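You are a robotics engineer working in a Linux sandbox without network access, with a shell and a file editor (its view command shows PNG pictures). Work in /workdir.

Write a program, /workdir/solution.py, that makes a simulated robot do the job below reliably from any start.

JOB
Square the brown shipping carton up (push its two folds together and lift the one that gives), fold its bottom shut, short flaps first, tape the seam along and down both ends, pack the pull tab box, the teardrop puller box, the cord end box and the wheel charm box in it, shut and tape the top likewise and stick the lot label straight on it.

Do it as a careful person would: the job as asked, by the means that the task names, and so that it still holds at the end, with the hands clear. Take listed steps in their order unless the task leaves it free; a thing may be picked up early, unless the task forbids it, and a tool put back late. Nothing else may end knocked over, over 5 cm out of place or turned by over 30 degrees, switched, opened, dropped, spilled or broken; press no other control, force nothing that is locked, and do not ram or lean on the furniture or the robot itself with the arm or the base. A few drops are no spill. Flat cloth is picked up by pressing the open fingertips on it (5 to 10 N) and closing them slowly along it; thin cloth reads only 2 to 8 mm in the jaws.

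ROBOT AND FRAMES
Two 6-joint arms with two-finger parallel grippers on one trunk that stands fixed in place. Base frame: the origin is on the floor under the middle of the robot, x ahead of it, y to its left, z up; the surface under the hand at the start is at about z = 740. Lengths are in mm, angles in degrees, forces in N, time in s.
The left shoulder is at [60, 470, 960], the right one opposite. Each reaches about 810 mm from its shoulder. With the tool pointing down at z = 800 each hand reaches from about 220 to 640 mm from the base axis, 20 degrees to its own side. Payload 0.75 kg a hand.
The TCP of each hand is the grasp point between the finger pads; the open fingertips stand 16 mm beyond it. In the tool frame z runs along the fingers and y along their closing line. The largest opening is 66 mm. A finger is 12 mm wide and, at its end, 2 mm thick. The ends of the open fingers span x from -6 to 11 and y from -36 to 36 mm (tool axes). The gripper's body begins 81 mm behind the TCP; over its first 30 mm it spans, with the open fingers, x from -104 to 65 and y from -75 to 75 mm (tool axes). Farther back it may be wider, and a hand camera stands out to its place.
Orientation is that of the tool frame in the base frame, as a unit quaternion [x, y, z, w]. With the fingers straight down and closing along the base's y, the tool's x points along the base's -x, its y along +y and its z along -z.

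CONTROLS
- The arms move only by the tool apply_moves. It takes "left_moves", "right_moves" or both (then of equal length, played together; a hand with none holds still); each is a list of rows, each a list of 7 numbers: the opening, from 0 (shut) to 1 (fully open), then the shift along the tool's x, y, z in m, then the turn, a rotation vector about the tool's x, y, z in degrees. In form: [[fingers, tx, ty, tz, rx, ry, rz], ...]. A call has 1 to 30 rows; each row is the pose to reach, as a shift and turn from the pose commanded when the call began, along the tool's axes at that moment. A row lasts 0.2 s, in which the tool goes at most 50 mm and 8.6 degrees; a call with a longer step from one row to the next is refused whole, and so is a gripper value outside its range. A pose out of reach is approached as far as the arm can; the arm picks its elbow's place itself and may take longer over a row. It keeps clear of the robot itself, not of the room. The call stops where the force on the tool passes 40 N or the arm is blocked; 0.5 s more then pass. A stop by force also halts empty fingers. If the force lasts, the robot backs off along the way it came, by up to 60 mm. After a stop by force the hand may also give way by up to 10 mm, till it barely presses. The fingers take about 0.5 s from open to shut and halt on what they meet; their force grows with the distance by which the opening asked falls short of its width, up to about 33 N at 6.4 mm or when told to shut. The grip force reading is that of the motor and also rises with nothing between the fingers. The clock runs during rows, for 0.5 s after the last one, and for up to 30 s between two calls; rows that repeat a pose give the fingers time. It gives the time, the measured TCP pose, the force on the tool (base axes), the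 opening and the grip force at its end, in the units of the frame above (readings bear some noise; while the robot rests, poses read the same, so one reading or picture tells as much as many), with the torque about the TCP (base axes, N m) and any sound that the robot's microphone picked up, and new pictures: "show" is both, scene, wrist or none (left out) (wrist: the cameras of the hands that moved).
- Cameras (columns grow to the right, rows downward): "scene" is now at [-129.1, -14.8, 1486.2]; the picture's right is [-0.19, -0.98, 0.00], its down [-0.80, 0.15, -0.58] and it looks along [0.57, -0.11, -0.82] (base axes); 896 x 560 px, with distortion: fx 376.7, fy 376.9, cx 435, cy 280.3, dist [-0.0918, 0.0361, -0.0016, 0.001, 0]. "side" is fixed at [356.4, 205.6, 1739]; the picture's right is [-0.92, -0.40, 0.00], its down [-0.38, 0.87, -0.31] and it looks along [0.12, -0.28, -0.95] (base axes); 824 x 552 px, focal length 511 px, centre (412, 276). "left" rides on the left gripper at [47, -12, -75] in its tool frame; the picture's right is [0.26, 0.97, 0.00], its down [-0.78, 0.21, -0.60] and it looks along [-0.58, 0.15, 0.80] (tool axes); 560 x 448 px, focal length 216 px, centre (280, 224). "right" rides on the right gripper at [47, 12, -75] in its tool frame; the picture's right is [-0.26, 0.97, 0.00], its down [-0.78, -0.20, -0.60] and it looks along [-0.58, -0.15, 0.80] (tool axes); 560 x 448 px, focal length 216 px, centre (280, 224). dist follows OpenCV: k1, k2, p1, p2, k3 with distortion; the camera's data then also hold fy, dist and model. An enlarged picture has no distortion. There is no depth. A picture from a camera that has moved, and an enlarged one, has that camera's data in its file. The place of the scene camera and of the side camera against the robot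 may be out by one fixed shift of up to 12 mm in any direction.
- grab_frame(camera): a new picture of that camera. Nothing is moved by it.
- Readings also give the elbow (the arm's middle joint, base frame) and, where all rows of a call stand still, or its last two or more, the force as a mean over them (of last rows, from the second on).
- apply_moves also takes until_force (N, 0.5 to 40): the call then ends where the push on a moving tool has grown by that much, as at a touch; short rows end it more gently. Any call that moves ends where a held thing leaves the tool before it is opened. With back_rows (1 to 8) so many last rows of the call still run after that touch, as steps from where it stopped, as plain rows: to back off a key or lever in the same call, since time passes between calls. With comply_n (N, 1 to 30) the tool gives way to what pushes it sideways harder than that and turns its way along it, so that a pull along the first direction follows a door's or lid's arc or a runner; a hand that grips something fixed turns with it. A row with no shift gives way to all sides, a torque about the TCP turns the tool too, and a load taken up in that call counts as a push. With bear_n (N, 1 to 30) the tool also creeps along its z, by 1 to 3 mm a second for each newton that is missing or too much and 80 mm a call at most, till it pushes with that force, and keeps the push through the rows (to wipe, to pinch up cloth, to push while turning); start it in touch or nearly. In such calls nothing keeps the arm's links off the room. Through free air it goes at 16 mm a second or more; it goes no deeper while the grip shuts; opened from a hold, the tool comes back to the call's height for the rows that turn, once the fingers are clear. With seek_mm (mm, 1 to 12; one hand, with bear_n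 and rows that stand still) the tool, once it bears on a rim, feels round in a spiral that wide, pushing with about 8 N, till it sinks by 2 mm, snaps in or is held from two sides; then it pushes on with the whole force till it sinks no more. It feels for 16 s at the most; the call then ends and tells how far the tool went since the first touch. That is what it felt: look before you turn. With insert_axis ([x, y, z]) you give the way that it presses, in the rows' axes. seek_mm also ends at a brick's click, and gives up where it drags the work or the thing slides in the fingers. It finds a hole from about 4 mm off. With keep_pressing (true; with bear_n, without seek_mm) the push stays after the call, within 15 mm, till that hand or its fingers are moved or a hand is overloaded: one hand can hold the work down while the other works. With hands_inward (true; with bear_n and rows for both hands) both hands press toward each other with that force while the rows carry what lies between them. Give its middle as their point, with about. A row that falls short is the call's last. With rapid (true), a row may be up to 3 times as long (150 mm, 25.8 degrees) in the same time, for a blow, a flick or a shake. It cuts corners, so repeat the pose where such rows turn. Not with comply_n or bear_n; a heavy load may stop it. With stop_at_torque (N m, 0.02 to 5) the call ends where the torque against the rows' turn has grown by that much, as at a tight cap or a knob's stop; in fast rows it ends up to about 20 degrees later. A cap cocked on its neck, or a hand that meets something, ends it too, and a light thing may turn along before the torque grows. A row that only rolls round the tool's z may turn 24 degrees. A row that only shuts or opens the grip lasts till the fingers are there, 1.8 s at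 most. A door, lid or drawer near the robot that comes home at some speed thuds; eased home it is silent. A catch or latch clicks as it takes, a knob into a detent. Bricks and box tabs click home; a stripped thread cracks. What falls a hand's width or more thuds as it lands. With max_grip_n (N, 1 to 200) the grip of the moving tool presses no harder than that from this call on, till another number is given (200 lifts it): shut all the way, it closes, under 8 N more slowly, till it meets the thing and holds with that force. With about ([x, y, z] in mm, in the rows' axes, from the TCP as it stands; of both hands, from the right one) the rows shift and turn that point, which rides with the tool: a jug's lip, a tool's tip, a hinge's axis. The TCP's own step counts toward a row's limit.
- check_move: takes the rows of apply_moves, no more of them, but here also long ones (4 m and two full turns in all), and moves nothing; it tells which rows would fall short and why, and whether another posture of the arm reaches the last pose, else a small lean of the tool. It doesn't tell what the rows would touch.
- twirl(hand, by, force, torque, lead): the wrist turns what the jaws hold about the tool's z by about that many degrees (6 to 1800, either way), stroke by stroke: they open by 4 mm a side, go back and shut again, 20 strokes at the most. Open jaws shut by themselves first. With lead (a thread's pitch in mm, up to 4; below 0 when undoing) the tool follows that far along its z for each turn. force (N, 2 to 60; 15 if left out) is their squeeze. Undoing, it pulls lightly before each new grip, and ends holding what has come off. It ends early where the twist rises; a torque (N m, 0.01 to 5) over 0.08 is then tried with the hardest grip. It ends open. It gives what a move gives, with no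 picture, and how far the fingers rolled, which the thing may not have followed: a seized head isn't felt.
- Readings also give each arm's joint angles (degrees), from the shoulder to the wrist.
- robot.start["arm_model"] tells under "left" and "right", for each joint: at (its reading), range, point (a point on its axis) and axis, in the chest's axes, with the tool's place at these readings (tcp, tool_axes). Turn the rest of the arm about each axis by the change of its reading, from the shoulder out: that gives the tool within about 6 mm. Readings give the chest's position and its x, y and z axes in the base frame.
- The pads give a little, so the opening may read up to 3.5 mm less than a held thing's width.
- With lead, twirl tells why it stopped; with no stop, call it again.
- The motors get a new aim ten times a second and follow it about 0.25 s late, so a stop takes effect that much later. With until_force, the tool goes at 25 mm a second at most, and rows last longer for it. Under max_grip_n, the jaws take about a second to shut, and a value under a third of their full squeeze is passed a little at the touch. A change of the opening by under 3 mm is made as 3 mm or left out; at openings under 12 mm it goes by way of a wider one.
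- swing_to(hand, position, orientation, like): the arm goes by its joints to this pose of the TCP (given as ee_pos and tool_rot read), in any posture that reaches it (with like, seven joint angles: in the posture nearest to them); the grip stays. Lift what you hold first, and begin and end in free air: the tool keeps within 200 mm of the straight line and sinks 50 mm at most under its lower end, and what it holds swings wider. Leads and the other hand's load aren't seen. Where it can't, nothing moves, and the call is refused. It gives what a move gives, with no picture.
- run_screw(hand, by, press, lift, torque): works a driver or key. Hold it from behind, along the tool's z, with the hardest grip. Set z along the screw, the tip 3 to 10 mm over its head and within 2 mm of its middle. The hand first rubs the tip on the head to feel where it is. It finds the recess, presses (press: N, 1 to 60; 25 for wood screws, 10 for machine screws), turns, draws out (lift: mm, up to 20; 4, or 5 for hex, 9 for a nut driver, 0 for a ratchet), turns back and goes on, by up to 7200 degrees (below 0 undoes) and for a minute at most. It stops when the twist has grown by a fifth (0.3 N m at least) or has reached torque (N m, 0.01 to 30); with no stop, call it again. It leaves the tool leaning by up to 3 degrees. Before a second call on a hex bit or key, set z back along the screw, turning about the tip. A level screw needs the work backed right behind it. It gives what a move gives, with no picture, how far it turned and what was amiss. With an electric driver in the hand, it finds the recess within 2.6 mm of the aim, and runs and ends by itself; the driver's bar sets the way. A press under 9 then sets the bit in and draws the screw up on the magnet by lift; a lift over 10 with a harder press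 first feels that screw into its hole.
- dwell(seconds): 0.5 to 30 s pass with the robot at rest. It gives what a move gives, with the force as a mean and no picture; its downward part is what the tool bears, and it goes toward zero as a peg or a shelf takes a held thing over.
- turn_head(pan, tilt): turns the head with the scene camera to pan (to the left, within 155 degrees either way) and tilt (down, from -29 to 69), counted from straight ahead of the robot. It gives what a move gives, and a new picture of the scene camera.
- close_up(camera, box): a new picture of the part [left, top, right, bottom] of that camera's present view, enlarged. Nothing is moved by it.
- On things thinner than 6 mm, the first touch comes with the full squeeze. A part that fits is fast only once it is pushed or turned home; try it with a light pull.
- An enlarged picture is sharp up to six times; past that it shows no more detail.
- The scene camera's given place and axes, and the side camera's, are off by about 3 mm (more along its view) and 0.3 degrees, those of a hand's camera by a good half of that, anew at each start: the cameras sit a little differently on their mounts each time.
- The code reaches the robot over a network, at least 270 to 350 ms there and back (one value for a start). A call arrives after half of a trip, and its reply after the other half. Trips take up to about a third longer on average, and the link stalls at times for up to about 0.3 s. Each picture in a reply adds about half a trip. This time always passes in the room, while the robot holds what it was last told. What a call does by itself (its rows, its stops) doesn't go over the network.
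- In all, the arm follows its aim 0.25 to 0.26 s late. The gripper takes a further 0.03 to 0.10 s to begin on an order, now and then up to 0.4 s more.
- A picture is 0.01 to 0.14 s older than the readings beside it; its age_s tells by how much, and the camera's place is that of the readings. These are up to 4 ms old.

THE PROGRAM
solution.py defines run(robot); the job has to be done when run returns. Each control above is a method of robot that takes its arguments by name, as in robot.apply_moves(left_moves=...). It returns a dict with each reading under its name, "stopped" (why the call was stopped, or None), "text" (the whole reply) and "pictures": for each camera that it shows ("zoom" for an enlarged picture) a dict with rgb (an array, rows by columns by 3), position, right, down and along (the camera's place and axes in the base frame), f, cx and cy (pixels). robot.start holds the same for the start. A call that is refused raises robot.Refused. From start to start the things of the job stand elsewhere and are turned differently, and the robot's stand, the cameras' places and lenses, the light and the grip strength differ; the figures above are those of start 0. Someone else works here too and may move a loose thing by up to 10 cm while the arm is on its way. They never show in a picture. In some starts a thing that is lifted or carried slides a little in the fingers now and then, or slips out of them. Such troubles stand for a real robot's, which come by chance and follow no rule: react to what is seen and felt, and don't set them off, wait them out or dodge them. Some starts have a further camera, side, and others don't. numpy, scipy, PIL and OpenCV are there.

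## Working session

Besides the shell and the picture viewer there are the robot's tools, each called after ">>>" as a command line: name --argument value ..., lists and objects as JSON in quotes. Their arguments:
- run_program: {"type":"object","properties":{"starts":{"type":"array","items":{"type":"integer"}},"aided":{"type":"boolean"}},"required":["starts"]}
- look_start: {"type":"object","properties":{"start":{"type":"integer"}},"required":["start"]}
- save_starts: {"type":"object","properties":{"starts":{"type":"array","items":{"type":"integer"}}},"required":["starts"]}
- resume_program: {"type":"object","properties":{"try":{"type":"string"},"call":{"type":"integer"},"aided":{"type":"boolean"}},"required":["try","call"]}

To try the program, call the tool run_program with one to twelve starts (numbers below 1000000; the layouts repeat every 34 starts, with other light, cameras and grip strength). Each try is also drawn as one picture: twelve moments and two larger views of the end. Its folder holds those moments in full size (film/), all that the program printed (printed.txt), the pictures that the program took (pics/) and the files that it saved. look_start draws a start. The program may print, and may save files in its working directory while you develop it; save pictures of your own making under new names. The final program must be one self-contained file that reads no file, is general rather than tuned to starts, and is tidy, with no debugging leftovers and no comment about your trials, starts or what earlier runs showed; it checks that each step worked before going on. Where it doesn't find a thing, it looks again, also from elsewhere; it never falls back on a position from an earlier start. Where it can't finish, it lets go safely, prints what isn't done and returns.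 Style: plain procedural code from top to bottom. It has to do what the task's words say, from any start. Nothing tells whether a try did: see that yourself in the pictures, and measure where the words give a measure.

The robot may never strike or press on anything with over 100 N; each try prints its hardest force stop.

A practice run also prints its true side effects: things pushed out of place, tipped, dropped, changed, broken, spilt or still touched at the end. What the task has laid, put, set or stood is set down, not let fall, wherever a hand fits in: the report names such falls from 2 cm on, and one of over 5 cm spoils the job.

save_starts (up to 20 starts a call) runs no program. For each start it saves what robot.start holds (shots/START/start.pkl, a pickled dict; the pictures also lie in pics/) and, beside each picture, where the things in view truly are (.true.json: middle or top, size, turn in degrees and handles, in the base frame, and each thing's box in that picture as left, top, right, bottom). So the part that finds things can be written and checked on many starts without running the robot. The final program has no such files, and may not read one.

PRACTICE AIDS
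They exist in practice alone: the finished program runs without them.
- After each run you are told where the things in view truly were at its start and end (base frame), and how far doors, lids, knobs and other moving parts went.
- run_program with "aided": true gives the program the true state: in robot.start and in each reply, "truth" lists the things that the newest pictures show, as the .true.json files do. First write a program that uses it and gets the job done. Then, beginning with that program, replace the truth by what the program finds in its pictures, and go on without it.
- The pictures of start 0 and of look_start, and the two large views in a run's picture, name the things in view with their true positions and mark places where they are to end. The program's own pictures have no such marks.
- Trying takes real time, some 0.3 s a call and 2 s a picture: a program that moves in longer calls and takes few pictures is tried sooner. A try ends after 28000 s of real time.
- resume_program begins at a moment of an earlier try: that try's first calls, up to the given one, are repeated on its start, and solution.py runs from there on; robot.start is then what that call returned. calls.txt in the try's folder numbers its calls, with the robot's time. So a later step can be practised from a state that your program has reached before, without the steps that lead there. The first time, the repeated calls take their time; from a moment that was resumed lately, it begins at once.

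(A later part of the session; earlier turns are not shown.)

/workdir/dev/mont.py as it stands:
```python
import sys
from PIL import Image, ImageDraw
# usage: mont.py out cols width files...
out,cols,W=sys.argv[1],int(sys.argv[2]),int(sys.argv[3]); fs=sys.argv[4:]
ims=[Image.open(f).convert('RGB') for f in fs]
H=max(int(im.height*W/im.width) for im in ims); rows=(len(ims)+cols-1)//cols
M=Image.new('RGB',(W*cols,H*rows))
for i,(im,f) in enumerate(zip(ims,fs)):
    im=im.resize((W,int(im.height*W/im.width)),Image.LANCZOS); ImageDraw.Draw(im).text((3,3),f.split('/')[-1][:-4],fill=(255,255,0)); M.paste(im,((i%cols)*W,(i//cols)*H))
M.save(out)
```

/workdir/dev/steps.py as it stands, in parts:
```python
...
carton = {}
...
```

>>> run_program --starts '[0,9,18,6,27]' --aided true

```text
start 0: the program crashed; ended at 1271 s after 849 calls; force stops 1, the hardest at 40 N; side effects: lot carton front top is still touched; tape gun is still touched; lot carton back top is still touched; picture: runs/067_start0/film.png
truly, at the start (base frame, mm): pull tab box middle [416.0, 34.0, 757.0], turned -2.0 degrees; brown shipping carton inside top [486.0, -168.0, 818.0], turned -94.0 degrees; teardrop puller box middle [402.0, 156.0, 757.0], turned -176.0 degrees; cord end box middle [527.0, 41.0, 757.0], turned -67.0 degrees; wheel charm box middle [536.0, 160.0, 757.0], turned 7.0 degrees; lot label middle [645.0, 87.0, 815.0], turned -95.0 degrees; brown shipping carton left bottom flap middle [448.0, -130.0, 748.0], turned to 0.0 degrees (shut 90.0, open 0.0); brown shipping carton front bottom flap middle [442.0, -164.0, 742.0], turned to 0.0 degrees (shut 90.0, open 0.0); brown shipping carton back bottom flap middle [431.0, -314.0, 751.0], turned to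 0.0 degrees (shut 90.0, open 0.0); brown shipping carton left wall middle [528.0, -136.0, 748.0], turned to 2.0 degrees (shut 90.0, open 0.0); brown shipping carton back wall middle [514.0, -320.0, 751.0], turned to 178.0 degrees (shut 90.0, open 0.0); label feeder middle [671.0, 85.0, 777.0], turned -95.0 degrees; brown shipping carton left top flap middle [608.0, -141.0, 748.0], turned to 0.0 degrees (shut 90.0, open 0.0); brown shipping carton front top flap middle [609.0, -177.0, 742.0], turned to 0.0 degrees (shut 90.0, open 0.0); brown shipping carton back top flap middle [598.0, -326.0, 751.0], turned to 0.0 degrees (shut 90.0, open 0.0)
truly, at the end (base frame, mm): brown shipping carton middle [503.0, 13.0, 787.0], turned -101.0 degrees; pull tab box middle [444.0, 98.0, 764.0], turned -12.0 degrees; cord end box middle [439.0, 90.0, 798.0], turned -13.0 degrees; wheel charm box middle [428.0, 23.0, 794.0], turned -13.0 degrees; lot label middle [645.0, 87.0, 815.0], turned -95.0 degrees; brown shipping carton front top flap middle [465.0, 20.0, 833.0], turned to 90.4 degrees (shut 90.0, open 0.0); brown shipping carton back top flap middle [376.0, 39.0, 863.0], turned to 38.8 degrees (shut 90.0, open 0.0); red tape gun middle [381.0, 12.0, 961.0], turned -96.0 degrees; brown shipping carton right top flap middle [414.0, -44.0, 828.0], turned to 91.6 degrees (shut 90.0, open 0.0); brown shipping carton back wall middle [352.0, 43.0, 787.0], turned to 89.7 degrees (shut 90.0, open 0.0); brown shipping carton front bottom flap middle [465.0, 20.0, 742.0], turned to 90.0 degrees (shut 90.0, open 0.0); brown shipping carton back bottom flap middle [390.0, 36.0, 742.0], turned to 90.0 degrees (shut 90.0, open 0.0); brown shipping carton left wall middle [449.0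, 138.0, 787.0], turned to 90.3 degrees (shut 90.0, open 0.0); brown shipping carton left bottom flap middle [442.0, 100.0, 745.0], turned to 89.7 degrees (shut 90.0, open 0.0); brown shipping carton right bottom flap middle [414.0, -44.0, 745.0], turned to 89.7 degrees (shut 90.0, open 0.0); brown shipping carton right wall middle [406.0, -82.0, 787.0], turned to 90.3 degrees (shut 90.0, open 0.0)
truly, parts that move: brown shipping carton left bottom flap turns from 90 (shut) to 0 (open) degrees: 0 at the start, -1.6 to 90.8 on the way, 89.7 at the end; brown shipping carton front bottom flap turns from 90 (shut) to 0 (open) degrees: 0 at the start, -0.6 to 90.4 on the way, 90 at the end; brown shipping carton back bottom flap turns from 90 (shut) to 0 (open) degrees: 0 at the start, -9.1 to 90.3 on the way, 90 at the end; brown shipping carton left wall turns from 90 (shut) to 0 (open) degrees: 2 at the start, 2 to 135 on the way, 90.3 at the end; brown shipping carton back wall turns from 90 (shut) to 0 (open) degrees: 178 at the start, 45 to 178 on the way, 89.7 at the end; brown shipping carton left top flap turns from 90 (shut) to 0 (open) degrees: 0 at the start, -170 to 0.5 on the way, -102.7 at the end; brown shipping carton front top flap turns from 90 (shut) to 0 (open) degrees: 0 at the start, -0.5 to 91.6 on the way, 90.4 at the end; brown shipping carton back top flap turns from 90 (shut) to 0 (open) degrees: 0 at the start, -3.2 to 90.4 on the way, 38.8 at the end
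Traceback (most recent call last):
  File "solution.py", line 1734, in run
    job(robot)
    ~~~^^^^^^^
  File "solution.py", line 1717, in job
    tape_seam(top)
    ~~~~~~~~~^^^^^
  File "solution.py", line 1174, in tape_seam
    go('right', to(on(x, 0, top + 12), gun_leaning(lean), push=-6 * UP), step=8, turn=4)
    ~~^^^^^^^^^^^^^^^^^^^^^^^^^^^^^^^^^^^^^^^^^^^^^^^^^^^^^^^^^^^^^^^^^^^^^^^^^^^^^^^^^^
  File "solution.py", line 285, in go
    return move(**{h: ways}, **options)
  File "solution.py", line 281, in move
    return send(rows, **options)
  File "solution.py", line 515, in send
    try: return _send(rows,**o)
                ~~~~~^^^^^^^^^^
  File "solution.py", line 247, in send
    restart(h)
    ~~~~~~~^^^
  File "solution.py", line 172, in restart
    take_readings(bot.swing_to(hand=h, position=p.tolist(), orientation=Rotation.from_matrix(R).as_quat().tolist(),
                  ~~~~~~~~~~~~^^^^^^^^^^^^^^^^^^^^^^^^^^^^^^^^^^^^^^^^^^^^^^^^^^^^^^^^^^^^^^^^^^^^^^^^^^^^^^^^^^^^^
Refused: it found no way there; nothing moved

start 9: the program ran to its end; ended at 370 s after 216 calls; force stops 1, the hardest at 40 N; side effects: none; picture: runs/067_start9/film.png
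truly, at the start (base frame, mm): brown shipping carton middle [414.0, -77.0, 742.0], turned -72.0 degrees; pull tab box middle [322.0, 144.0, 757.0], turned -37.0 degrees; brown shipping carton inside top [376.0, -90.0, 818.0], turned -72.0 degrees; teardrop puller box middle [300.0, 264.0, 757.0], turned -175.0 degrees; cord end box middle [518.0, 163.0, 757.0], turned 101.0 degrees; wheel charm box middle [463.0, 288.0, 757.0], turned 156.0 degrees; lot label middle [604.0, 215.0, 815.0], turned -90.0 degrees; brown shipping carton left bottom flap middle [327.0, -69.0, 748.0], turned to 0.0 degrees (shut 90.0, open 0.0); brown shipping carton left wall middle [403.0, -44.0, 748.0], turned to 2.0 degrees (shut 90.0, open 0.0); brown shipping carton front bottom flap middle [334.0, -104.0, 742.0], turned to 0.0 degrees (shut 90.0, open 0.0); brown shipping carton left top flap middle [479.0, -19.0, 748.0], turned to 0.0 degrees (shut 90.0, open 0.0); brown shipping carton front top flap middle [493.0, -51.0, 742.0], turned to 0.0 degrees (shut 90.0, open 0.0); brown shipping carton back bottom flap middle [381.0, -246.0, 751.0], turned to 0.0 degrees (shut 90.0, open 0.0); brown shipping carton back wall middle [461.0, -220.0, 751.0], turned to 178.0 degrees (shut 90.0, open 0.0); brown shipping carton back top flap middle [540.0, -193.0, 751.0], turned to 0.0 degrees (shut 90.0, open 0.0); label feeder middle [630.0, 215.0, 777.0], turned -90.0 degrees
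truly, at the end (base frame, mm): brown shipping carton middle [477.0, -67.0, 742.0], turned -85.0 degrees; pull tab box middle [288.0, 372.0, 757.0], turned 90.0 degrees; brown shipping carton inside top [437.0, -70.0, 819.0], turned -85.0 degrees; teardrop puller box middle [300.0, 264.0, 757.0], turned -175.0 degrees; cord end box middle [358.0, 370.0, 757.0], turned 90.0 degrees; wheel charm box middle [463.0, 288.0, 757.0], turned 156.0 degrees; lot label middle [604.0, 215.0, 815.0], turned -90.0 degrees; red tape gun middle [472.0, -537.0, 769.0], turned 4.0 degrees; brown shipping carton right bottom flap middle [406.0, -193.0, 818.0], turned to 0.0 degrees (shut 90.0, open 0.0)
truly, parts that move: brown shipping carton left bottom flap turns from 90 (shut) to 0 (open) degrees: 0 at the start, 0 to 0.3 on the way, 0.3 at the end; brown shipping carton left wall turns from 90 (shut) to 0 (open) degrees: 2 at the start, 2 to 135 on the way, 83.8 at the end; brown shipping carton front bottom flap turns from 90 (shut) to 0 (open) degrees: 0 at the start, -0.1 to 0.1 on the way, -0 at the end; brown shipping carton left top flap turns from 90 (shut) to 0 (open) degrees: 0 at the start, 0 to 0 on the way, 0 at the end; brown shipping carton front top flap turns from 90 (shut) to 0 (open) degrees: 0 at the start, 0 to 0.3 on the way, 0.3 at the end; brown shipping carton back bottom flap turns from 90 (shut) to 0 (open) degrees: 0 at the start, -1.3 to 0.9 on the way, 0.9 at the end; brown shipping carton back wall turns from 90 (shut) to 0 (open) degrees: 178 at the start, 45 to 178 on the way, 96.2 at the end; brown shipping carton back top flap turns from 90 (shut) to 0 (open) degrees: 0 at the start, 0 to 0 on the way, 0 at the end

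start 18: the program crashed; ended at 1260 s after 923 calls; force stops 0; side effects: none; picture: runs/067_start18/film.png
truly, at the start (base frame, mm): brown shipping carton middle [427.0, -208.0, 742.0], turned -84.0 degrees; pull tab box middle [321.0, -7.0, 757.0], turned -153.0 degrees; brown shipping carton inside top [388.0, -212.0, 818.0], turned -84.0 degrees; teardrop puller box middle [328.0, 124.0, 757.0], turned -145.0 degrees; cord end box middle [439.0, 43.0, 757.0], turned -83.0 degrees; wheel charm box middle [476.0, 146.0, 757.0], turned 169.0 degrees; lot label middle [596.0, 21.0, 815.0], turned -82.0 degrees; brown shipping carton left bottom flap middle [344.0, -181.0, 748.0], turned to 0.0 degrees (shut 90.0, open 0.0); brown shipping carton front bottom flap middle [344.0, -216.0, 742.0], turned to 0.0 degrees (shut 90.0, open 0.0); label feeder middle [622.0, 25.0, 777.0], turned -82.0 degrees; brown shipping carton left wall middle [423.0, -173.0, 748.0], turned to 2.0 degrees (shut 90.0, open 0.0); brown shipping carton left top flap middle [503.0, -164.0, 748.0], turned to 0.0 degrees (shut 90.0, open 0.0); brown shipping carton back bottom flap middle [360.0, -365.0, 751.0], turned to 0.0 degrees (shut 90.0, open 0.0); brown shipping carton front top flap middle [511.0, -199.0, 742.0], turned to 0.0 degrees (shut 90.0, open 0.0); brown shipping carton back wall middle [443.0, -357.0, 751.0], turned to 178.0 degrees (shut 90.0, open 0.0)
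truly, at the end (base frame, mm): brown shipping carton middle [459.0, -52.0, 787.0], turned -67.0 degrees; pull tab box middle [369.0, -21.0, 764.0], turned 23.0 degrees; cord end box middle [365.0, -20.0, 798.0], turned 21.0 degrees; wheel charm box middle [388.0, -83.0, 794.0], turned -160.0 degrees; lot label middle [596.0, 21.0, 815.0], turned -82.0 degrees; red tape gun middle [433.0, -600.0, 769.0], turned 20.0 degrees
truly, parts that move: brown shipping carton left bottom flap turns from 90 (shut) to 0 (open) degrees: 0 at the start, 0 to 91.3 on the way, 89.7 at the end; brown shipping carton front bottom flap turns from 90 (shut) to 0 (open) degrees: 0 at the start, -1.5 to 90.3 on the way, 90 at the end; brown shipping carton left wall turns from 90 (shut) to 0 (open) degrees: 2 at the start, 2 to 93.7 on the way, 90 at the end; brown shipping carton left top flap turns from 90 (shut) to 0 (open) degrees: 0 at the start, -0.3 to 90 on the way, 90 at the end; brown shipping carton back bottom flap turns from 90 (shut) to 0 (open) degrees: 0 at the start, -8.2 to 90.3 on the way, 90 at the end; brown shipping carton front top flap turns from 90 (shut) to 0 (open) degrees: 0 at the start, -0.2 to 90.3 on the way, 90.3 at the end; brown shipping carton back wall turns from 90 (shut) to 0 (open) degrees: 178 at the start, 45 to 178 on the way, 90 at the end; brown shipping carton back top flap turns from 90 (shut) to 0 (open) degrees: 0 at the start, -1.7 to 90.3 on the way, 89.9 at the end
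Traceback (most recent call last):
  File "solution.py", line 1734, in run
    job(robot)
    ~~~^^^^^^^
  File "solution.py", line 1724, in job
    shift_carton(TOP, vec(work[0], seen['label'][1] - 200, 21))
    ~~~~~~~~~~~~^^^^^^^^^^^^^^^^^^^^^^^^^^^^^^^^^^^^^^^^^^^^^^^
  File "solution.py", line 1242, in shift_carton
    start = take_carton(height, 821, 160, 7)
  File "solution.py", line 1209, in take_carton
    locate(height)
    ~~~~~~^^^^^^^^
  File "solution.py", line 977, in locate
    check('located')
    ~~~~~^^^^^^^^^^^
  File "solution.py", line 472, in check
    c,F=carton_pose(False); K=np.column_stack([carton['s'],carton['c'],UP]); sx=F[:,0]*np.sign(F[:,0]@carton['s'])
        ~~~~~~~~~~~^^^^^^^
  File "solution.py", line 447, in carton_pose
    A=vec(A)*[-1,1,1];B=vec(B); r,e=Rotation.align_vectors(B-B.mean(0),A-A.mean(0)); F=r.as_matrix(); c=B.mean(0)-F@A.mean(0)
                                    ~~~~~~~~~~~~~~~~~~~~~~^^^^^^^^^^^^^^^^^^^^^^^^^
  File "scipy/spatial/transform/_rotation.pyx", line 3560, in scipy.spatial.transform._rotation.Rotation.align_vectors
ValueError: Cannot align zero length primary vectors

start 6: the program ran to its end; ended at 648 s after 388 calls; force stops 1, the hardest at 40 N; side effects: none; picture: runs/067_start6/film.png
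truly, at the start (base frame, mm): brown shipping carton middle [370.0, -240.0, 742.0], turned -90.0 degrees; pull tab box middle [265.0, -31.0, 757.0], turned 176.0 degrees; brown shipping carton inside top [330.0, -240.0, 818.0], turned -90.0 degrees; teardrop puller box middle [265.0, 91.0, 757.0], turned -38.0 degrees; cord end box middle [458.0, -63.0, 757.0], turned 121.0 degrees; wheel charm box middle [423.0, 71.0, 757.0], turned -21.0 degrees; lot label middle [554.0, 15.0, 815.0], turned -90.0 degrees; brown shipping carton left wall middle [370.0, -205.0, 748.0], turned to 2.0 degrees (shut 90.0, open 0.0); brown shipping carton back wall middle [370.0, -390.0, 751.0], turned to 178.0 degrees (shut 90.0, open 0.0); brown shipping carton front top flap middle [454.0, -240.0, 742.0], turned to 0.0 degrees (shut 90.0, open 0.0); brown shipping carton left top flap middle [450.0, -205.0, 748.0], turned to 0.0 degrees (shut 90.0, open 0.0); brown shipping carton back top flap middle [454.0, -390.0, 751.0], turned to 0.0 degrees (shut 90.0, open 0.0); brown shipping carton left bottom flap middle [290.0, -205.0, 748.0], turned to 0.0 degrees (shut 90.0, open 0.0); brown shipping carton front bottom flap middle [286.0, -240.0, 742.0], turned to 0.0 degrees (shut 90.0, open 0.0); brown shipping carton back bottom flap middle [286.0, -390.0, 751.0], turned to 0.0 degrees (shut 90.0, open 0.0); label feeder middle [580.0, 15.0, 777.0], turned -90.0 degrees
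truly, at the end (base frame, mm): brown shipping carton middle [297.0, -100.0, 861.0], turned -67.0 degrees; pull tab box middle [450.0, 283.0, 757.0], turned -91.0 degrees; teardrop puller box middle [533.0, 288.0, 757.0], turned 90.0 degrees; cord end box middle [493.0, 65.0, 757.0], turned 103.0 degrees; wheel charm box middle [370.0, 288.0, 757.0], turned -90.0 degrees; lot label middle [554.0, 15.0, 815.0], turned -90.0 degrees; brown shipping carton left bottom flap middle [340.0, -5.0, 904.0], turned to 88.2 degrees (shut 90.0, open 0.0); brown shipping carton front bottom flap middle [325.0, -89.0, 931.0], turned to 52.3 degrees (shut 90.0, open 0.0); brown shipping carton back bottom flap middle [412.0, -56.0, 930.0], turned to 53.3 degrees (shut 90.0, open 0.0); red tape gun middle [427.0, -637.0, 769.0], turned 9.0 degrees; brown shipping carton left wall middle [326.0, 31.0, 861.0], turned to 88.5 degrees (shut 90.0, open 0.0); brown shipping carton right bottom flap middle [398.0, -140.0, 903.0], turned to 90.4 degrees (shut 90.0, open 0.0); brown shipping carton back wall middle [440.0, -45.0, 861.0], turned to 91.5 degrees (shut 90.0, open 0.0); brown shipping carton left top flap middle [326.0, 30.0, 782.0], turned to 1.0 degrees (shut 90.0, open 0.0); brown shipping carton right wall middle [412.0, -176.0, 861.0], turned to 88.5 degrees (shut 90.0, open 0.0); brown shipping carton back top flap middle [440.0, -45.0, 778.0], turned to 0.6 degrees (shut 90.0, open 0.0)
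truly, parts that move: brown shipping carton left wall turns from 90 (shut) to 0 (open) degrees: 2 at the start, 2 to 92.4 on the way, 88.5 at the end; brown shipping carton back wall turns from 90 (shut) to 0 (open) degrees: 178 at the start, 45 to 178 on the way, 91.5 at the end; brown shipping carton front top flap turns from 90 (shut) to 0 (open) degrees: 0 at the start, -0.5 to 1.1 on the way, 0.6 at the end; brown shipping carton left top flap turns from 90 (shut) to 0 (open) degrees: 0 at the start, 0 to 1.2 on the way, 1 at the end; brown shipping carton back top flap turns from 90 (shut) to 0 (open) degrees: 0 at the start, 0 to 2.7 on the way, 0.6 at the end; brown shipping carton left bottom flap turns from 90 (shut) to 0 (open) degrees: 0 at the start, 0 to 90 on the way, 88.2 at the end; brown shipping carton front bottom flap turns from 90 (shut) to 0 (open) degrees: 0 at the start, -0.6 to 90.3 on the way, 52.3 at the end; brown shipping carton back bottom flap turns from 90 (shut) to 0 (open) degrees: 0 at the start, -7.1 to 90.3 on the way, 53.3 at the end

start 27: the program ran to its end; ended at 536 s after 340 calls; force stops 0; side effects: none; picture: runs/067_start27/film.png
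truly, at the start (base frame, mm): brown shipping carton middle [413.0, -130.0, 742.0], turned -95.0 degrees; pull tab box middle [299.0, 132.0, 757.0], turned -64.0 degrees; brown shipping carton inside top [373.0, -127.0, 818.0], turned -95.0 degrees; teardrop puller box middle [299.0, 277.0, 757.0], turned -96.0 degrees; cord end box middle [458.0, 186.0, 757.0], turned 2.0 degrees; wheel charm box middle [462.0, 280.0, 757.0], turned -137.0 degrees; lot label middle [594.0, 174.0, 815.0], turned -93.0 degrees; brown shipping carton left bottom flap middle [336.0, -89.0, 748.0], turned to 0.0 degrees (shut 90.0, open 0.0); brown shipping carton front bottom flap middle [329.0, -124.0, 742.0], turned to 0.0 degrees (shut 90.0, open 0.0); brown shipping carton left wall middle [416.0, -95.0, 748.0], turned to 2.0 degrees (shut 90.0, open 0.0); brown shipping carton left top flap middle [495.0, -102.0, 748.0], turned to 0.0 degrees (shut 90.0, open 0.0); brown shipping carton back bottom flap middle [318.0, -273.0, 751.0], turned to 0.0 degrees (shut 90.0, open 0.0); brown shipping carton front top flap middle [496.0, -137.0, 742.0], turned to 0.0 degrees (shut 90.0, open 0.0); label feeder middle [620.0, 172.0, 777.0], turned -93.0 degrees; brown shipping carton back wall middle [401.0, -280.0, 751.0], turned to 178.0 degrees (shut 90.0, open 0.0)
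truly, at the end (base frame, mm): brown shipping carton middle [302.0, -87.0, 861.0], turned -70.0 degrees; pull tab box middle [276.0, 413.0, 757.0], turned 90.0 degrees; brown shipping carton inside top [375.0, -61.0, 901.0], turned -70.0 degrees; teardrop puller box middle [278.0, 293.0, 757.0], turned -89.0 degrees; cord end box middle [350.0, 291.0, 757.0], turned -90.0 degrees; wheel charm box middle [462.0, 280.0, 757.0], turned -137.0 degrees; lot label middle [594.0, 174.0, 815.0], turned -93.0 degrees; brown shipping carton left bottom flap middle [350.0, 7.0, 905.0], turned to 88.1 degrees (shut 90.0, open 0.0); brown shipping carton front bottom flap middle [331.0, -77.0, 931.0], turned to 52.2 degrees (shut 90.0, open 0.0); brown shipping carton back bottom flap middle [427.0, -46.0, 938.0], turned to 35.2 degrees (shut 90.0, open 0.0); red tape gun middle [491.0, -537.0, 769.0], turned -12.0 degrees; brown shipping carton left wall middle [338.0, 43.0, 861.0], turned to 88.6 degrees (shut 90.0, open 0.0); brown shipping carton right bottom flap middle [401.0, -132.0, 905.0], turned to 87.1 degrees (shut 90.0, open 0.0); brown shipping carton back wall middle [448.0, -38.0, 861.0], turned to 91.4 degrees (shut 90.0, open 0.0); brown shipping carton left top flap middle [338.0, 43.0, 782.0], turned to 0.0 degrees (shut 90.0, open 0.0); brown shipping carton right wall middle [413.0, -168.0, 861.0], turned to 88.6 degrees (shut 90.0, open 0.0)
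truly, parts that move: brown shipping carton left bottom flap turns from 90 (shut) to 0 (open) degrees: 0 at the start, -0.6 to 90 on the way, 88.1 at the end; brown shipping carton front bottom flap turns from 90 (shut) to 0 (open) degrees: 0 at the start, -0.5 to 90.3 on the way, 52.2 at the end; brown shipping carton left wall turns from 90 (shut) to 0 (open) degrees: 2 at the start, 2 to 135 on the way, 88.6 at the end; brown shipping carton left top flap turns from 90 (shut) to 0 (open) degrees: 0 at the start, 0 to 0 on the way, 0 at the end; brown shipping carton back bottom flap turns from 90 (shut) to 0 (open) degrees: 0 at the start, -7.7 to 69.9 on the way, 35.2 at the end; brown shipping carton front top flap turns from 90 (shut) to 0 (open) degrees: 0 at the start, 0 to 1.2 on the way, 0.3 at the end; brown shipping carton back wall turns from 90 (shut) to 0 (open) degrees: 178 at the start, 45 to 178 on the way, 91.4 at the end; brown shipping carton right bottom flap turns from 90 (shut) to 0 (open) degrees: -0 at the start, -0 to 144.7 on the way, 87.1 at the end
```

```bash
cd /workdir; cat > l.sh <<'E'
#!/bin/bash
# l.sh run from to : out.txt between two stage names, compact
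sed -n "/-- $2/,/-- ${3:-zzz}/p" /workdir/runs/$1/out.txt | grep -v -e 'hover' -e ' above' -e '^  *[-0-9]' -e calibr -e '\] carton[0-9]' | sed -e 's/  */ /g' -e 's/\[ /[/g' -e 's/ 8[0-9][0-9]\.[0-9]*\] yaw/] yaw/' -e 's/ 7[0-9][0-9]\.[0-9]*\] yaw/] yaw/' -e 's/ tilt 0//' -e 's/ [lr]w=[89][0-9]//g' -e 's/; the commanded.*//' -e 's/(the readings.*//' | cut -c1-${CUT:-170}
E
chmod +x l.sh; ./l.sh 067_start18 square flip
```

```text
[252] -- square
[269] dragged true ([454.0, -231.0, 742.0], -27.0, 0) wall 2.0 goal [445. -235. -31.5] L [-3.3 1.6 -1.5] R [1.4 0.7 -0.6]
[294] lip in 50 7.3
[296] lip 741.5 6.5 -0.2
[304] lip in 50 7.6
[306] lip 741.5 7.5 1.5
[321] 40 true ([465.0, -243.0, 742.0], -31.0, 0) wall 2.0 goal None L [1.1 -0.6 -5.6] R [0.7 0.3 1.1]
square_carton: the carton does not look as it should
[343] dragged true ([452.0, -238.0, 742.0], -31.0, 0) wall 2.0 goal [445. -235. -31.5] L [-0.4 -1. 8.4] R [1.9 -0.4 0.6]
[360] lip in 50 3.6
[362] lip 741.4 6.5 2.8
[378] 40 true ([459.0, -240.0, 743.0], -32.0, 1) wall 39.3 goal None L [4.5 0.1 0.3] R [-0.1 -0.6 -0.7]
[388] top true ([468.0, -233.0, 742.0], -29.0, 0) wall 135.0 goal None L [8.4 2.4 0.3] R [5.4 -1.6 6.6]
[394] rest true ([469.0, -233.0, 742.0], -29.0, 0) wall 82.7 goal None L [8.6 2.6 0.4] R [-0.7 0.6 -1.5]
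[405] top true ([476.0, -228.0, 742.0], -27.0, 0) wall 135.0 goal None L [12. 4.3 0.3] R [4.8 -1.6 7.2]
[411] rest true ([476.0, -227.0, 742.0], -27.0, 0) wall 89.0 goal None L [12.1 4.4 0.3] R [-0.9 0.5 -0.4]
[427] -- stand
located t=459 d [1.3 4.6] yaw -0.9 tilt 1 | L [-0.9 1.7 0.2] R [1.2 -0.5 -0.9] 
[463] -- shortb
creased t=477 d [-1.5 11.4] yaw -3.7 rbf=14 | L [-1.4 1.3 0.2] R [1.9 0.6 -0.9] 
located t=486 d [-3.4 4.4] yaw 0.3 rbf=14 | L [-0.2 -0.5 0.2] R [0.7 1.5 1.1] 
pushed t=495 d [-4.6 2.8] yaw 1.4 rbf=98 | L [-1.7 -0.6 0.4] R [-3.3 -3.5 -7.2] 
located t=500 d [-2.9 3.7] yaw -1.0 rbf=52 | L [-0.7 0.4 0.8] R [1. 0.7 0.3] 
 >> stopped in row 11 (right hand): the held thing left the tool
straddled t=515 d [-1.7 4.5] yaw -1.0 tilt 1 rbf=146 | L [-0.4 0.8 3.7] R [3.6 2.6 8.5] 
left pushed t=521 d [6.7 3.3] yaw -1.6 lbf=86 rbf=112 | L [0.1 -1.7 0.8] R [6.1 0.3 3.2] 
shorts t=525 d [6.9 3.3] yaw -1.8 lbf=88 rbf=87 | L [0.8 -2. -0.6] R [0.1 0. 1.7] 
[527] -- longb
near 48 t=538 d [8. 7.1] yaw 0.2 fbf=44 lbf=91 rbf=86 | L [2.5 0.1 -3.3] R [0.1 0.6 2.9] 
near t=546 d [8.8 5.1] yaw 0.6 fbf=35 lbf=88 rbf=86 | L [-0.5 -0.3 -0.8] R [-1.4 -0.3 0.2] 
far t=562 d [7.3 4.6] yaw -0.4 bbf=70 fbf=31 lbf=88 rbf=89 | L [0.6 -0.2 0.4] R [-1.6 0.3 1.2] 
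out t=570 d [7.4 4.5] yaw -0.7 bbf=63 fbf=57 lbf=88 rbf=89 | L [1.8 -4.4 -2.2] R [-0.3 0.9 1.7] 
shut t=573 d [9.6 7.3] yaw -0.8 tilt 1 bbf=90 fbf=90 lbf=90 rbf=90 | L [4.6 -0.8 -3.6] R [-0.7 1.1 3.1] 
[575] -- gunb
[591] gun10 [-0.1 0.7 -1.4 -0.7 2.3 0.2] share 0.71
[591] gun true roller [-181.3 -38. 10.7] rot [0.9 2.3 0.3] seen [-178.7 -31.9 11.2]
[598] -- tapeb
located t=598 d [-3.9 4.8] yaw -0.4 bbf=90 fbf=90 lbf=90 rbf=90 | L [4.2 -0.7 -3.8] R [4. 2.4 -1.1] roller [-414.7 92.8 989.6] a 124
[610] gun12 [-1.8 0.4 -0.6 -1.2 2.7 -0.2] share 0.73
[610] gun true roller [-176.1 -28.2 16.7] rot [0.2 2.3 0. ] seen [-180.4 -31. 13.7]
gun t=619 d [-3.8 5.] yaw -0.4 bbf=90 fbf=90 lbf=90 rbf=90 | L [4. -0.8 -3.9] R [1. 1.2 1.2] roller [-136.6 -4.5 859. ] a 91
 >> heard: rip
touch t=623 d [-3.8 5.] yaw -0.4 bbf=90 fbf=90 lbf=90 rbf=90 | L [4.1 -0.7 -3.9] R [5. -3.2 -3.6] roller [-125.1 0.3 869.2] a 88
 >> heard: rip
wall t=627 d [-3.6 5.1] yaw -0.2 bbf=90 fbf=90 lbf=90 rbf=90 | L [4.3 -0.7 -3.9] R [10.1 -3. -3.3] roller [-124.8 1.5 902.8] a 88
over t=632 d [-3.5 5.2] yaw -0.2 bbf=90 fbf=90 lbf=90 rbf=90 | L [4.4 -0.6 -3.9] R [0.1 1.7 1.3] roller [-92.1 3.9 931.4] a 89
 >> heard: rip
edge t=636 d [-3.6 5.1] yaw -0.2 bbf=90 fbf=90 lbf=90 rbf=90 | L [4.4 -0.6 -4. ] R [-2.3 -2.2 -3.8] roller [-87.3 -0.9 920.1] a 90
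 >> heard: rip, rip
half t=646 d [-3.8 5.6] yaw -0.1 bbf=90 fbf=90 lbf=90 rbf=90 | L [7.2 8.4 -2.3] R [-0. -2.8 -3.8] roller [1.3 0.2 921.1] a 91
 >> heard: rip, rip
s60 t=650 d [-3.9 5.8] yaw -0.1 bbf=90 btf=2 fbf=90 lbf=90 rbf=90 | L [7.3 8.6 -2.4] R [-7. -7. -4.5] roller [51.4 -5.3 920. ] a 59
 >> heard: rip
s90 t=654 d [-3.8 6.] yaw -0.2 bbf=90 btf=2 fbf=90 lbf=90 rbf=90 | L [7.4 8.8 -2.3] R [-5.4 -9.1 -12. ] roller [74.6 -8.5 920.7] a 41
 >> heard: rip
s105 t=657 d [-3.7 6.1] yaw -0.3 bbf=90 btf=2 fbf=90 lbf=90 rbf=90 | L [7.4 8.8 -2.3] R [-3.9 -10.4 -15. ] roller [88.9 -11.4 920.1] a 37
 >> heard: rip
s114 t=660 d [-3.6 6.1] yaw -0.3 bbf=90 btf=2 fbf=90 lbf=90 rbf=90 | L [7.5 8.9 -2.3] R [-3.1 -10.6 -15.7] roller [97.3 -11.1 921. ] a 36
t20 t=664 d [-3.6 6.3] yaw -0.3 bbf=90 btf=2 fbf=90 lbf=90 rbf=90 | L [7.5 8.8 -2.3] R [-4. -5.3 -13.6] roller [105. -6. 920.] a 36
t40 t=667 d [-3.4 6.3] yaw -0.4 bbf=90 btf=2 fbf=90 lbf=90 rbf=90 | L [7.6 8.9 -2.2] R [-10.3 -1.1 -4.6] roller [108.4 -3.6 920.8] a 37
t60 t=670 d [-3.3 6.3] yaw -0.3 bbf=90 btf=2 fbf=90 lbf=90 rbf=90 | L [7.6 9. -2.2] R [-15.5 4.8 1.2] roller [109.7 2.3 919.6] a 38
t80 t=673 d [-3.3 6.4] yaw -0.2 bbf=90 btf=2 fbf=90 lbf=90 rbf=90 | L [7.7 9. -2.2] R [-19.8 10.5 11.4] roller [106.9 7.6 924.9] a 37
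t90 t=676 d [-3.1 6.5] yaw -0.2 bbf=90 btf=2 fbf=90 lbf=90 rbf=90 | L [7.7 9. -2.2] R [-22.1 12.4 12.6] roller [101.7 9.7 925.6] a 36
 >> heard: rip
wall2 t=681 d [-3.2 6.6] yaw -0.2 bbf=90 btf=2 fbf=90 lbf=90 rbf=90 | L [7.7 9.2 -2.4] R [-36.9 17.1 46.8] roller [80.7 12.8 920.3] a 25
cut t=685 d [-3.2 6.8] yaw -0.1 bbf=90 btf=2 fbf=90 lbf=90 rbf=90 | L [7.7 9.3 -2.4] R [-35.8 16.8 40.5] roller [76.2 12.3 920.4] a 29
 >> heard: rip
cut t=688 d [-3.2 6.9] yaw -0.1 bbf=90 btf=2 fbf=90 lbf=90 rbf=90 | L [7.6 9.6 -2.5] R [-36.2 16.8 41.8] roller [74.8 13.1 920.6] a 34
cut t=691 d [-3.2 7.] yaw -0.1 bbf=90 btf=2 fbf=90 lbf=90 rbf=90 | L [7.7 9.6 -2.5] R [-37.6 18.3 42.5] roller [72.4 14.4 920. ] a 38
cut t=695 d [-3.2 7.1] yaw -0.1 bbf=90 btf=2 fbf=90 lbf=90 rbf=90 | L [7.8 9.7 -2.5] R [-37.8 19.1 43.4] roller [70. 14.3 920.6] a 43
cut t=699 d [-3.2 7.1] yaw -0.1 bbf=90 btf=2 fbf=90 lbf=90 rbf=90 | L [7.8 9.8 -2.5] R [-38.4 21.9 46.5] roller [66. 14.2 920. ] a 53
 >> heard: rip
taped t=706 d [-4.3 3.5] yaw -0.5 bbf=90 fbf=90 lbf=90 | L [2.1 1.4 0.1] R [-1.8 5.9 2.9] roller [153.8 -5.9 964.4] a 76
 >> heard: snap
[711] gun13 [-0.8 0.7 -2.2 -0.9 -0.5 0.5] share 0.69
[711] gun true roller [-177. -32.2 14.4] rot [-1.5 1.5 1.1] seen [-179.5 -32.9 1.6]
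[715] -- backb
[740] -- flip
```

```bash
cd /workdir && ./l.sh 067_start18 flip | cut -c1-140 | sed -e 's/ [bflr]bf=\(89\|90\|91\)//g' | grep -v 'heard: rip'
```

```text
[740] -- flip
located t=740 d [-2.9 5.] yaw 0.4 tilt 1 | L [-0.3 -0.5 -2.1] R [-0.4 0. -0.9] 
clasped t=756 d [-3.4 6.] yaw 0.8 | L [-1. 0.3 0.5] R [0.7 1.4 1.2] 
lifted t=761 d [-2.2 7.9 933.4] yaw 1.0 tilt 1 | L [-1.4 0.7 1.9] R [-1.5 1.4 -1.7] 
rolled t=770 d [0.2 17.2] yaw -0.3 tilt 21 | L [0.5 3.2 1.3] R [1.1 1.2 1.7] 
down t=775 d [-0.1 1.] yaw -0.8 tilt 3 | L [-0.1 3.9 2.8] R [0.8 -0.1 3.4] 
upright t=780 d [-0.3 0.9] yaw -0.5 | L [0.8 0.7 -0.2] R [0.3 0.2 1.8] 
[789] -- packp
[804] lifted pull in hand [11. 5.6 -2.8] tilt 1 w 51.8
located t=804 d [1.6 6.2] yaw 1.2 | L [2.6 -0.5 -3. ] R [-1.7 1.1 2.4] 
[827] packed [374.4 118.4 -3. ] None
[827] packed pull [-8.6 9.4 -3. ]
[830] -- packt
[846] lifted teard in hand [9.8 5.5 -2.7] w 51.8
located t=846 d [1.5 5.5] yaw 0.9 | L [-0.6 -1.7 -2.2] R [-2.2 1.2 2.6] 
[869] packed [369.2 48.7 -2.5] None
[869] packed teard [-9.8 0.7 0.5]
[872] -- packc
[893] lifted cord in hand [10.2 5.6 -3. ] w 51.1
located t=893 d [1.7 5.6] yaw 1.0 | L [0.8 0.6 0.6] R [-2.4 1.3 2.6] 
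[913] packed [371.2 118.9 -3.3] None
[913] packed cord [-8.8 1.9 -0.3]
[916] -- packw
[933] lifted wheel in hand [16.4 -5.3 -5.2] w 51.8
located t=933 d [1.3 5.6] yaw 1.0 | L [0.2 0.3 -2.3] R [-2.4 1.3 2.5] 
[952] packed [367.2 49.3 -3.2] None
[952] packed wheel [-4.8 -0.7 -0.2]
[955] -- shift
located t=955 d [1.2 4.7] yaw 0.7 | L [-1. 1.7 4.1] R [-2.4 1.3 2.5] 
clasped t=968 d [0.7 6.1] yaw -0.3 rtf=4 | L [0.7 5.5 0. ] R [1.6 1.1 0.3] 
down t=975 d [-2.6 5.1] yaw -0.5 rtf=3 | L [-0.9 4.8 7.3] R [2.3 3.5 6.4] 
shifted t=980 d [-3. 5.2] yaw -0.4 | L [0.7 -2. -0.6] R [-0.6 -0.2 -0.4] 
located t=980 d [-5. 5.3] yaw 1.2 | L [0.6 -2.1 -0.6] R [-0.6 -0.2 -0.4] 
[985] -- shortt
creased t=999 d [-2.2 5.8] yaw -0.2 rtf=15 | L [0.8 -1.5 2.1] R [-0.8 0.8 0.4] 
located t=1006 d [-3.7 4.8] yaw 0.7 rtf=15 | L [-2. 0.7 1. ] R [-1. 0.6 -0.4] 
pushed t=1015 d [-3.9 4.8] yaw 0.7 rtf=94 | L [-2.4 -0.9 2. ] R [-3.9 -3.7 -5.1] 
located t=1020 d [-2.8 4.5] yaw 0.2 rtf=50 | L [-2. -0.4 1.2] R [-0.2 0.3 1.1] 
 >> stopped in row 11 (right hand): the held thing left the tool
straddled t=1031 d [-2.5 4.9] yaw 0.7 btf=-2 rtf=143 | L [-2.6 1.5 3.1] R [3.6 1.4 6.8] 
left pushed t=1038 d [-2.6 4.9] yaw 0.5 ltf=83 rtf=110 | L [-1.3 -0.1 2.1] R [1.9 2. 1.5] 
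shorts t=1041 d [-2.5 5.] yaw 0.7 ltf=85 rtf=82 | L [-1.2 0. 1.1] R [1.5 1.1 0.3] 
[1044] -- longt
near 48 t=1054 d [-1.2 7.3] yaw 1.6 btf=44 ltf=88 rtf=86 | L [1. -0.5 -2.4] R [3.1 -0.5 2. ] 
near t=1062 d [-1.5 6.6] yaw 1.2 btf=33 ltf=85 rtf=85 | L [-0. 0.2 -0.1] R [-1.4 -0.5 0.8] 
far t=1079 d [1. 9.4] yaw 2.2 btf=32 ftf=71 ltf=88 rtf=88 | L [0.9 -0.3 1.4] R [-7.1 2.7 1. ] 
out t=1086 d [1. 9.3] yaw 2.2 btf=56 ftf=66 ltf=88 rtf=88 | L [1.2 -7.3 -4.7] R [-0.7 -0.4 0.1] 
shut t=1090 d [1.4 9.9] yaw 1.8 btf=90 ftf=90 ltf=90 rtf=90 | L [3.7 -5.2 -5.2] R [-0.7 -0.2 0.9] 
[1092] -- gunt
[1109] gun23 [-1. 0.7 -2.2 -0.3 0.1 0.1] share 0.78
[1109] gun true roller [-182.6 -36.8 3.6] rot [-0.5 -0.1 0. ] seen [-179.9 -31.8 3.2]
[1116] -- tapet
located t=1116 d [-4.3 4.8] yaw 0.6 btf=90 ftf=90 ltf=90 rtf=90 | L [3.9 -5. -5.2] R [2.6 2. -1.3] roller [-415.6 72.5 
[1128] gun25 [-2.7 0.5 -1.6 -0.5 0.5 -0.1] share 0.72
[1128] gun true roller [-178.6 -29.3 9.1] rot [0.5 0.2 0. ] seen [-181.7 -31.2 5.2]
gun t=1137 d [-4.3 4.8] yaw 0.6 btf=90 ftf=90 ltf=90 rtf=90 | L [4. -5. -5.2] R [0.4 0.3 0.7] roller [-137.4 -1. 784.5]
touch t=1141 d [-4.3 4.8] yaw 0.6 btf=90 ftf=90 ltf=90 rtf=90 | L [4.1 -4.9 -5.2] R [6.4 -0.9 -0.4] roller [-126.4 -0.6
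wall t=1145 d [-4.1 4.9] yaw 0.5 btf=90 ftf=90 ltf=90 rtf=90 | L [4.2 -4.9 -5.2] R [11. -1.9 -0.3] roller [-126.2 -1.6 
over t=1150 d [-4. 4.9] yaw 0.5 btf=90 ftf=90 ltf=90 rtf=90 | L [4.2 -4.8 -5.2] R [-0.6 0.8 1.2] roller [-91.6 5.5 858.
edge t=1154 d [-4. 4.9] yaw 0.5 btf=90 ftf=90 ltf=90 rtf=90 | L [4.2 -4.8 -5.2] R [-4.3 -1.8 -4.3] roller [-89.5 -2.1 8
half t=1164 d [-4.1 5.1] yaw 0.5 btf=90 ftf=90 ltf=90 rtf=90 | L [5.1 9.4 -2.9] R [-3.6 -2.1 -4.3] roller [-4.5 -2.2 84
s60 t=1168 d [-4. 5.1] yaw 0.5 btf=90 ftf=90 ltf=90 rtf=90 | L [5.1 9.3 -2.9] R [-8.4 -5.4 -4.9] roller [51.7 -5. 846.8
s90 t=1172 d [-4. 5.2] yaw 0.6 btf=90 ftf=90 ltf=90 rtf=90 | L [5.1 9.4 -2.9] R [-5.7 -9.6 -11.8] roller [73.6 -6. 847.
s105 t=1175 d [-3.9 5.3] yaw 0.7 btf=90 ftf=90 ltf=90 rtf=90 | L [5.3 9.3 -2.9] R [-5.2 -9.4 -12.8] roller [91.3 -6.1 8
s114 t=1178 d [-3.9 5.3] yaw 0.7 btf=90 ftf=90 ltf=90 rtf=90 | L [5.3 9.3 -2.9] R [-6.3 -10. -13.7] roller [98. -8.1 84
t20 t=1181 d [-3.9 5.3] yaw 0.7 btf=90 ftf=90 ltf=90 rtf=90 | L [5.3 9.3 -2.9] R [-6.3 -5.4 -13.1] roller [103.8 -4.1 8
t40 t=1184 d [-3.9 5.3] yaw 0.7 btf=90 ftf=90 ltf=90 rtf=90 | L [5.3 9.3 -2.9] R [-12. -2.9 -8. ] roller [105.7 -0.6 84
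t60 t=1188 d [-3.9 5.3] yaw 0.7 btf=90 ftf=90 ltf=90 rtf=90 | L [5.3 9.4 -2.9] R [-17.6 0.9 -0.1] roller [107.4 2.9 845
t80 t=1191 d [-3.9 5.3] yaw 0.7 btf=90 ftf=90 ltf=90 rtf=90 | L [5.3 9.3 -2.9] R [-20.1 7.8 5.4] roller [106.8 9.9 846.
t90 t=1194 d [-3.9 5.3] yaw 0.7 btf=90 ftf=90 ltf=90 rtf=90 | L [5.4 9.3 -2.9] R [-21.4 10.2 9.1] roller [104.7 12.5 84
wall2 t=1199 d [-3.9 5.3] yaw 0.7 btf=90 ftf=90 ltf=90 rtf=90 | L [5.4 9.4 -3. ] R [-32.6 15.4 40.9] roller [82.5 16.4 
cut t=1202 d [-3.9 5.3] yaw 0.7 btf=90 ftf=90 ltf=90 rtf=90 | L [5.4 9.4 -3. ] R [-32.6 14.5 36.3] roller [77.9 17. 846
cut t=1205 d [-3.8 5.4] yaw 0.7 btf=90 ftf=90 ltf=90 rtf=90 | L [5.4 9.4 -3. ] R [-32.6 15.3 37.6] roller [77.7 17.3 84
cut t=1209 d [-3.8 5.4] yaw 0.7 btf=90 ftf=90 ltf=90 rtf=90 | L [5.5 9.4 -3. ] R [-33.5 15.1 39.1] roller [74.5 15.4 84
cut t=1212 d [-3.8 5.4] yaw 0.7 btf=90 ftf=90 ltf=90 rtf=90 | L [5.5 9.4 -3. ] R [-34.8 16.3 39.9] roller [71. 17.8 846
cut t=1216 d [-3.8 5.4] yaw 0.7 btf=90 ftf=90 ltf=90 rtf=90 | L [5.5 9.4 -3. ] R [-32.4 18.2 41.9] roller [66. 17.6 846
taped t=1224 d [-4. 5.5] yaw 0.8 btf=90 ftf=90 ltf=90 rtf=90 | L [0.9 2.6 0.9] R [0.4 4.7 1.6] roller [158.7 1.5 889.8]
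 >> heard: snap
[1228] gun26 [-2.1 0.7 -3.1 -1. -1.3 0.2] share 0.72
[1228] gun true roller [-178.2 -34.4 15.4] rot [0.2 2.4 1.5] seen [-181.1 -32. -1.7]
[1232] -- backt
[1257] -- label
```

```bash
cd /workdir && python3 dev/mont.py v/a.png 2 600 runs/067_start18/taped{b,t}.png runs/067_start0/tapedb.png runs/067_start0/film/11*.png
```

```text
(no output)
```

View /workdir/v/a.png

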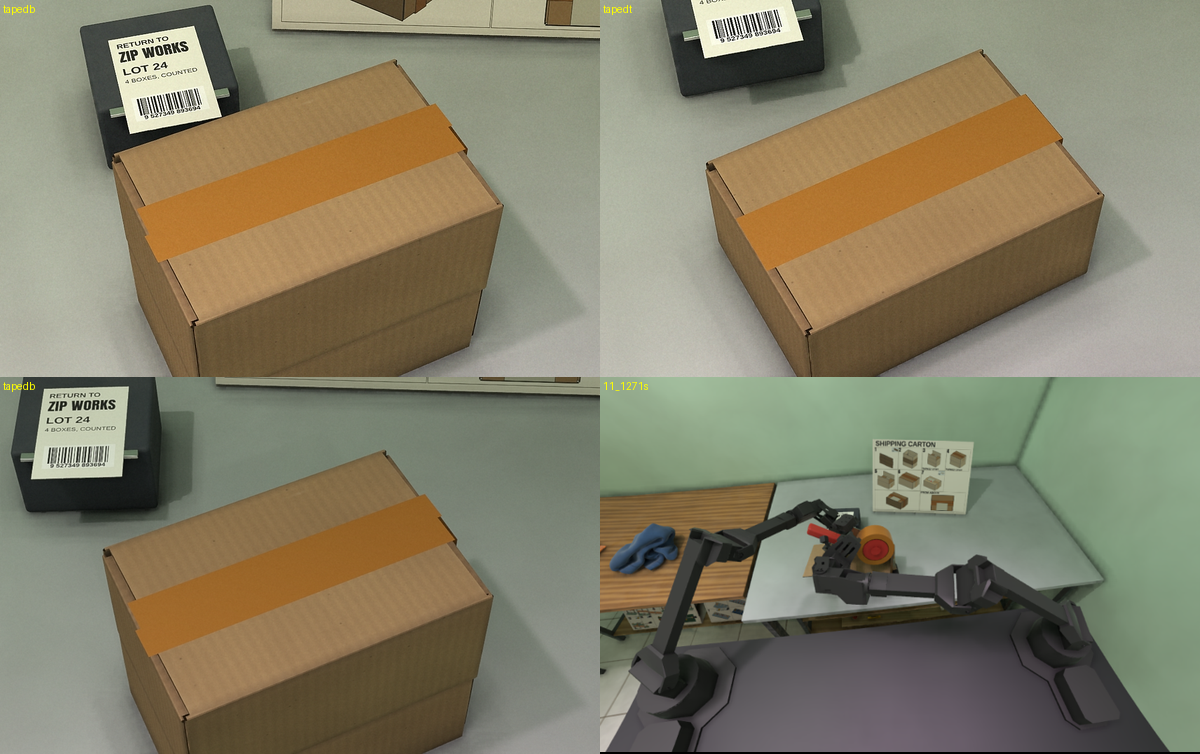

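```bash
cd /workdir && awk '$1>=619 && $1<=686' runs/067_start18/log.txt | cut -c1-150 | sed 's/tape_seam://'; echo; ./l.sh 067_start9 square | tail -14; ./l.sh 067_start27 longb | tail -6;  ./l.sh 067_start6 gunb | tail -8 | sed -e 's/ [bflr]bf=\(89\|90\|91\)//g'
```

```text
619 1156 settle:301 r [426 -204 853] e[0.8 1.4 1.2] r[0 -0 -0] F[1 2 -11] w21.7 q[43 -3 139 -148 49 -21]
623 1158 r [422 -190 869] e[-4.6 3.7 -3.6] r[0 1 1] F[2 -2 -15] w22.0 q[46 -4 137 -143 46 -26]
627 1160 r [422 -190 903] e[-6 8.6 -3.3] r[1 1 1] F[2 -2 -14] w22.3 q[46 -9 134 -138 40 -32]
632 1162 r [410 -156 927] e[1.6 0.6 1.3] r[-0 -0 0] F[-5 -10 -4] w21.7 q[52 -9 128 -125 41 -45]
636 1164 r [409 -151 921] e[-1.3 -2.8 -3.8] r[-0 1 -1] F[-3 -5 0] w21.7 q[53 -7 128 -123 42 -46]
641 1168 r [382 -71 921] e[-2.6 -2.5 -3.7] r[0 2 -1] F[-3 -8 3] w21.7 q[65 2 117 -111 50 -55]
646 1170 l [414 5 913] e[5.7 9.5 -2.3] r[5 -5 -1] F[-6 2 31] w29.1 q[37 45 56 44 79 -96]
650 1174 r [362 -14 921] e[-4.3 -8.9 -4.5] r[-1 2 -1] F[-1 -12 5] w21.7 q[79 25 84 -94 61 -101]
654 1174 r [353 14 921] e[-6.9 -8.1 -12 ] r[-1 3 -1] F[-1 -16 3] w22.6 q[83 39 65 -90 65 -122]
657 1174 r [348 28 921] e[-8.6 -7 -15 ] r[-1 4 -1] F[-0 -18 2] w22.9 q[84 45 55 -87 66 -129]
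660 1174 r [345 37 921] e[-9.1 -6.4 -15.7] r[-1 4 -1] F[-1 -20 2] w22.9 q[84 48 50 -86 67 -133]
664 1178 r [343 43 920] e[-3.7 -5.5 -13.6] r[0 3 -1] F[-1 -21 -2] w22.9 q[84 52 45 -87 68 -135]
667 1178 r [342 46 918] e[2.2 -10.1 -4.6] r[-1 1 -1] F[-2 -22 -1] w22.0 q[84 52 43 -88 68 -137]
670 1178 r [341 49 915] e[9.5 -13.1 1.2] r[-2 -1 -2] F[-2 -24 -2] w21.7 q[84 54 42 -89 69 -137]
673 1178 r [341 50 911] e[16.3 -15.4 11.4] r[-2 -3 -2] F[-0 -9 -2] w21.7 q[84 54 41 -91 69 -137]
676 1178 r [341 48 909] e[18.8 -16.9 12.6] r[-3 -3 -2] F[2 32 -7] w21.7 q[84 54 43 -92 69 -137]
681 1180 r [341 48 861] e[28 -29.4 46.8] r[-9 -7 -2] F[1 4 7] w22.3 q[84 56 46 -97 69 -137]
685 1183 r [341 48 861] e[27.3 -28.6 40.5] r[-8 -7 -2] F[1 24 -2] w23.2 q[83 51 53 -97 69 -128]

[217] -- square
[233] dragged true ([471.0, -79.0, 742.0], 11.0, 0) wall 2.0 goal [475. -75. 4.5] L [-1.5 -0.1 -0.4] R [1.4 -1. 2.2]
[246] dragged true ([471.0, -71.0, 742.0], 5.0, 0) wall 2.0 goal [475. -75. 4.5] L [-1.9 0. -0.3] R [-1.3 2.6 1.9]
[271] lip in 0 4.6
[274] lip 740.5 6.5 2.9
[289] 40 true ([476.0, -67.0, 742.0], 4.0, 0) wall 38.7 goal None L [0.7 -1.6 -0.2] R [3.5 -3.9 1.4]
[300] top true ([476.0, -66.0, 742.0], 4.0, 0) wall 135.0 goal None L [0.8 -1.2 -0.2] R [1.6 0. 6. ]
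[306] rest true ([476.0, -66.0, 742.0], 4.0, 0) wall 130.6 goal None L [0.8 -1.1 -0.2] R [-0.7 -0.7 0.7]
square_carton: the carton does not look as it should
[314] search flat carton None
square_carton: the flat carton was not found
[344] search flat carton None
square_carton: the flat carton was not found
TROUBLE the flat carton was not found ['run:1734', 'job:1696', 'attempt:346', 'square_carton:1597', 'drag_flat_carton:1411', 'find:823']
[501] gun true roller [-176.1 -31.5 40.8] rot [2.6 11.8 -0.6] seen [-166.4 -31.4 55.6]
take_gun: the tape gun slipped in the hand
[524] gun11 [4.2 0.1 0.7 -0.3 17.7 -0. ] share 0.64
[524] gun true roller [-176.1 -33.5 38.2] rot [4.8 11.9 -0.2] seen [-164.6 -31.8 61. ]
take_gun: the tape gun slipped in the hand
TROUBLE the tape gun slipped in the hand ['run:1734', 'job:1715', 'attempt:346', 'take_gun:1132']
take_gun: the tape gun slipped in the hand
[608] gun10 [5.6 0.1 -0.5 0.1 23.6 -0.2] share 0.47
[608] gun true roller [-177.6 -34. 43.9] rot [-0. 12.8 0. ] seen [-156.4 -31.5 76.8]
take_gun: the tape gun slipped in the hand
[634] gun11 [2.8 -0.1 -3.1 -0.4 22.4 -0. ] share 0.53
[634] gun true roller [-179.9 -33.7 42.9] rot [0.1 13. 0.1] seen [-160.5 -32. 71. ]
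take_gun: the tape gun slipped in the hand
TROUBLE the tape gun slipped in the hand ['run:1734', 'job:1715', 'attempt:346', 'take_gun:1132']
```

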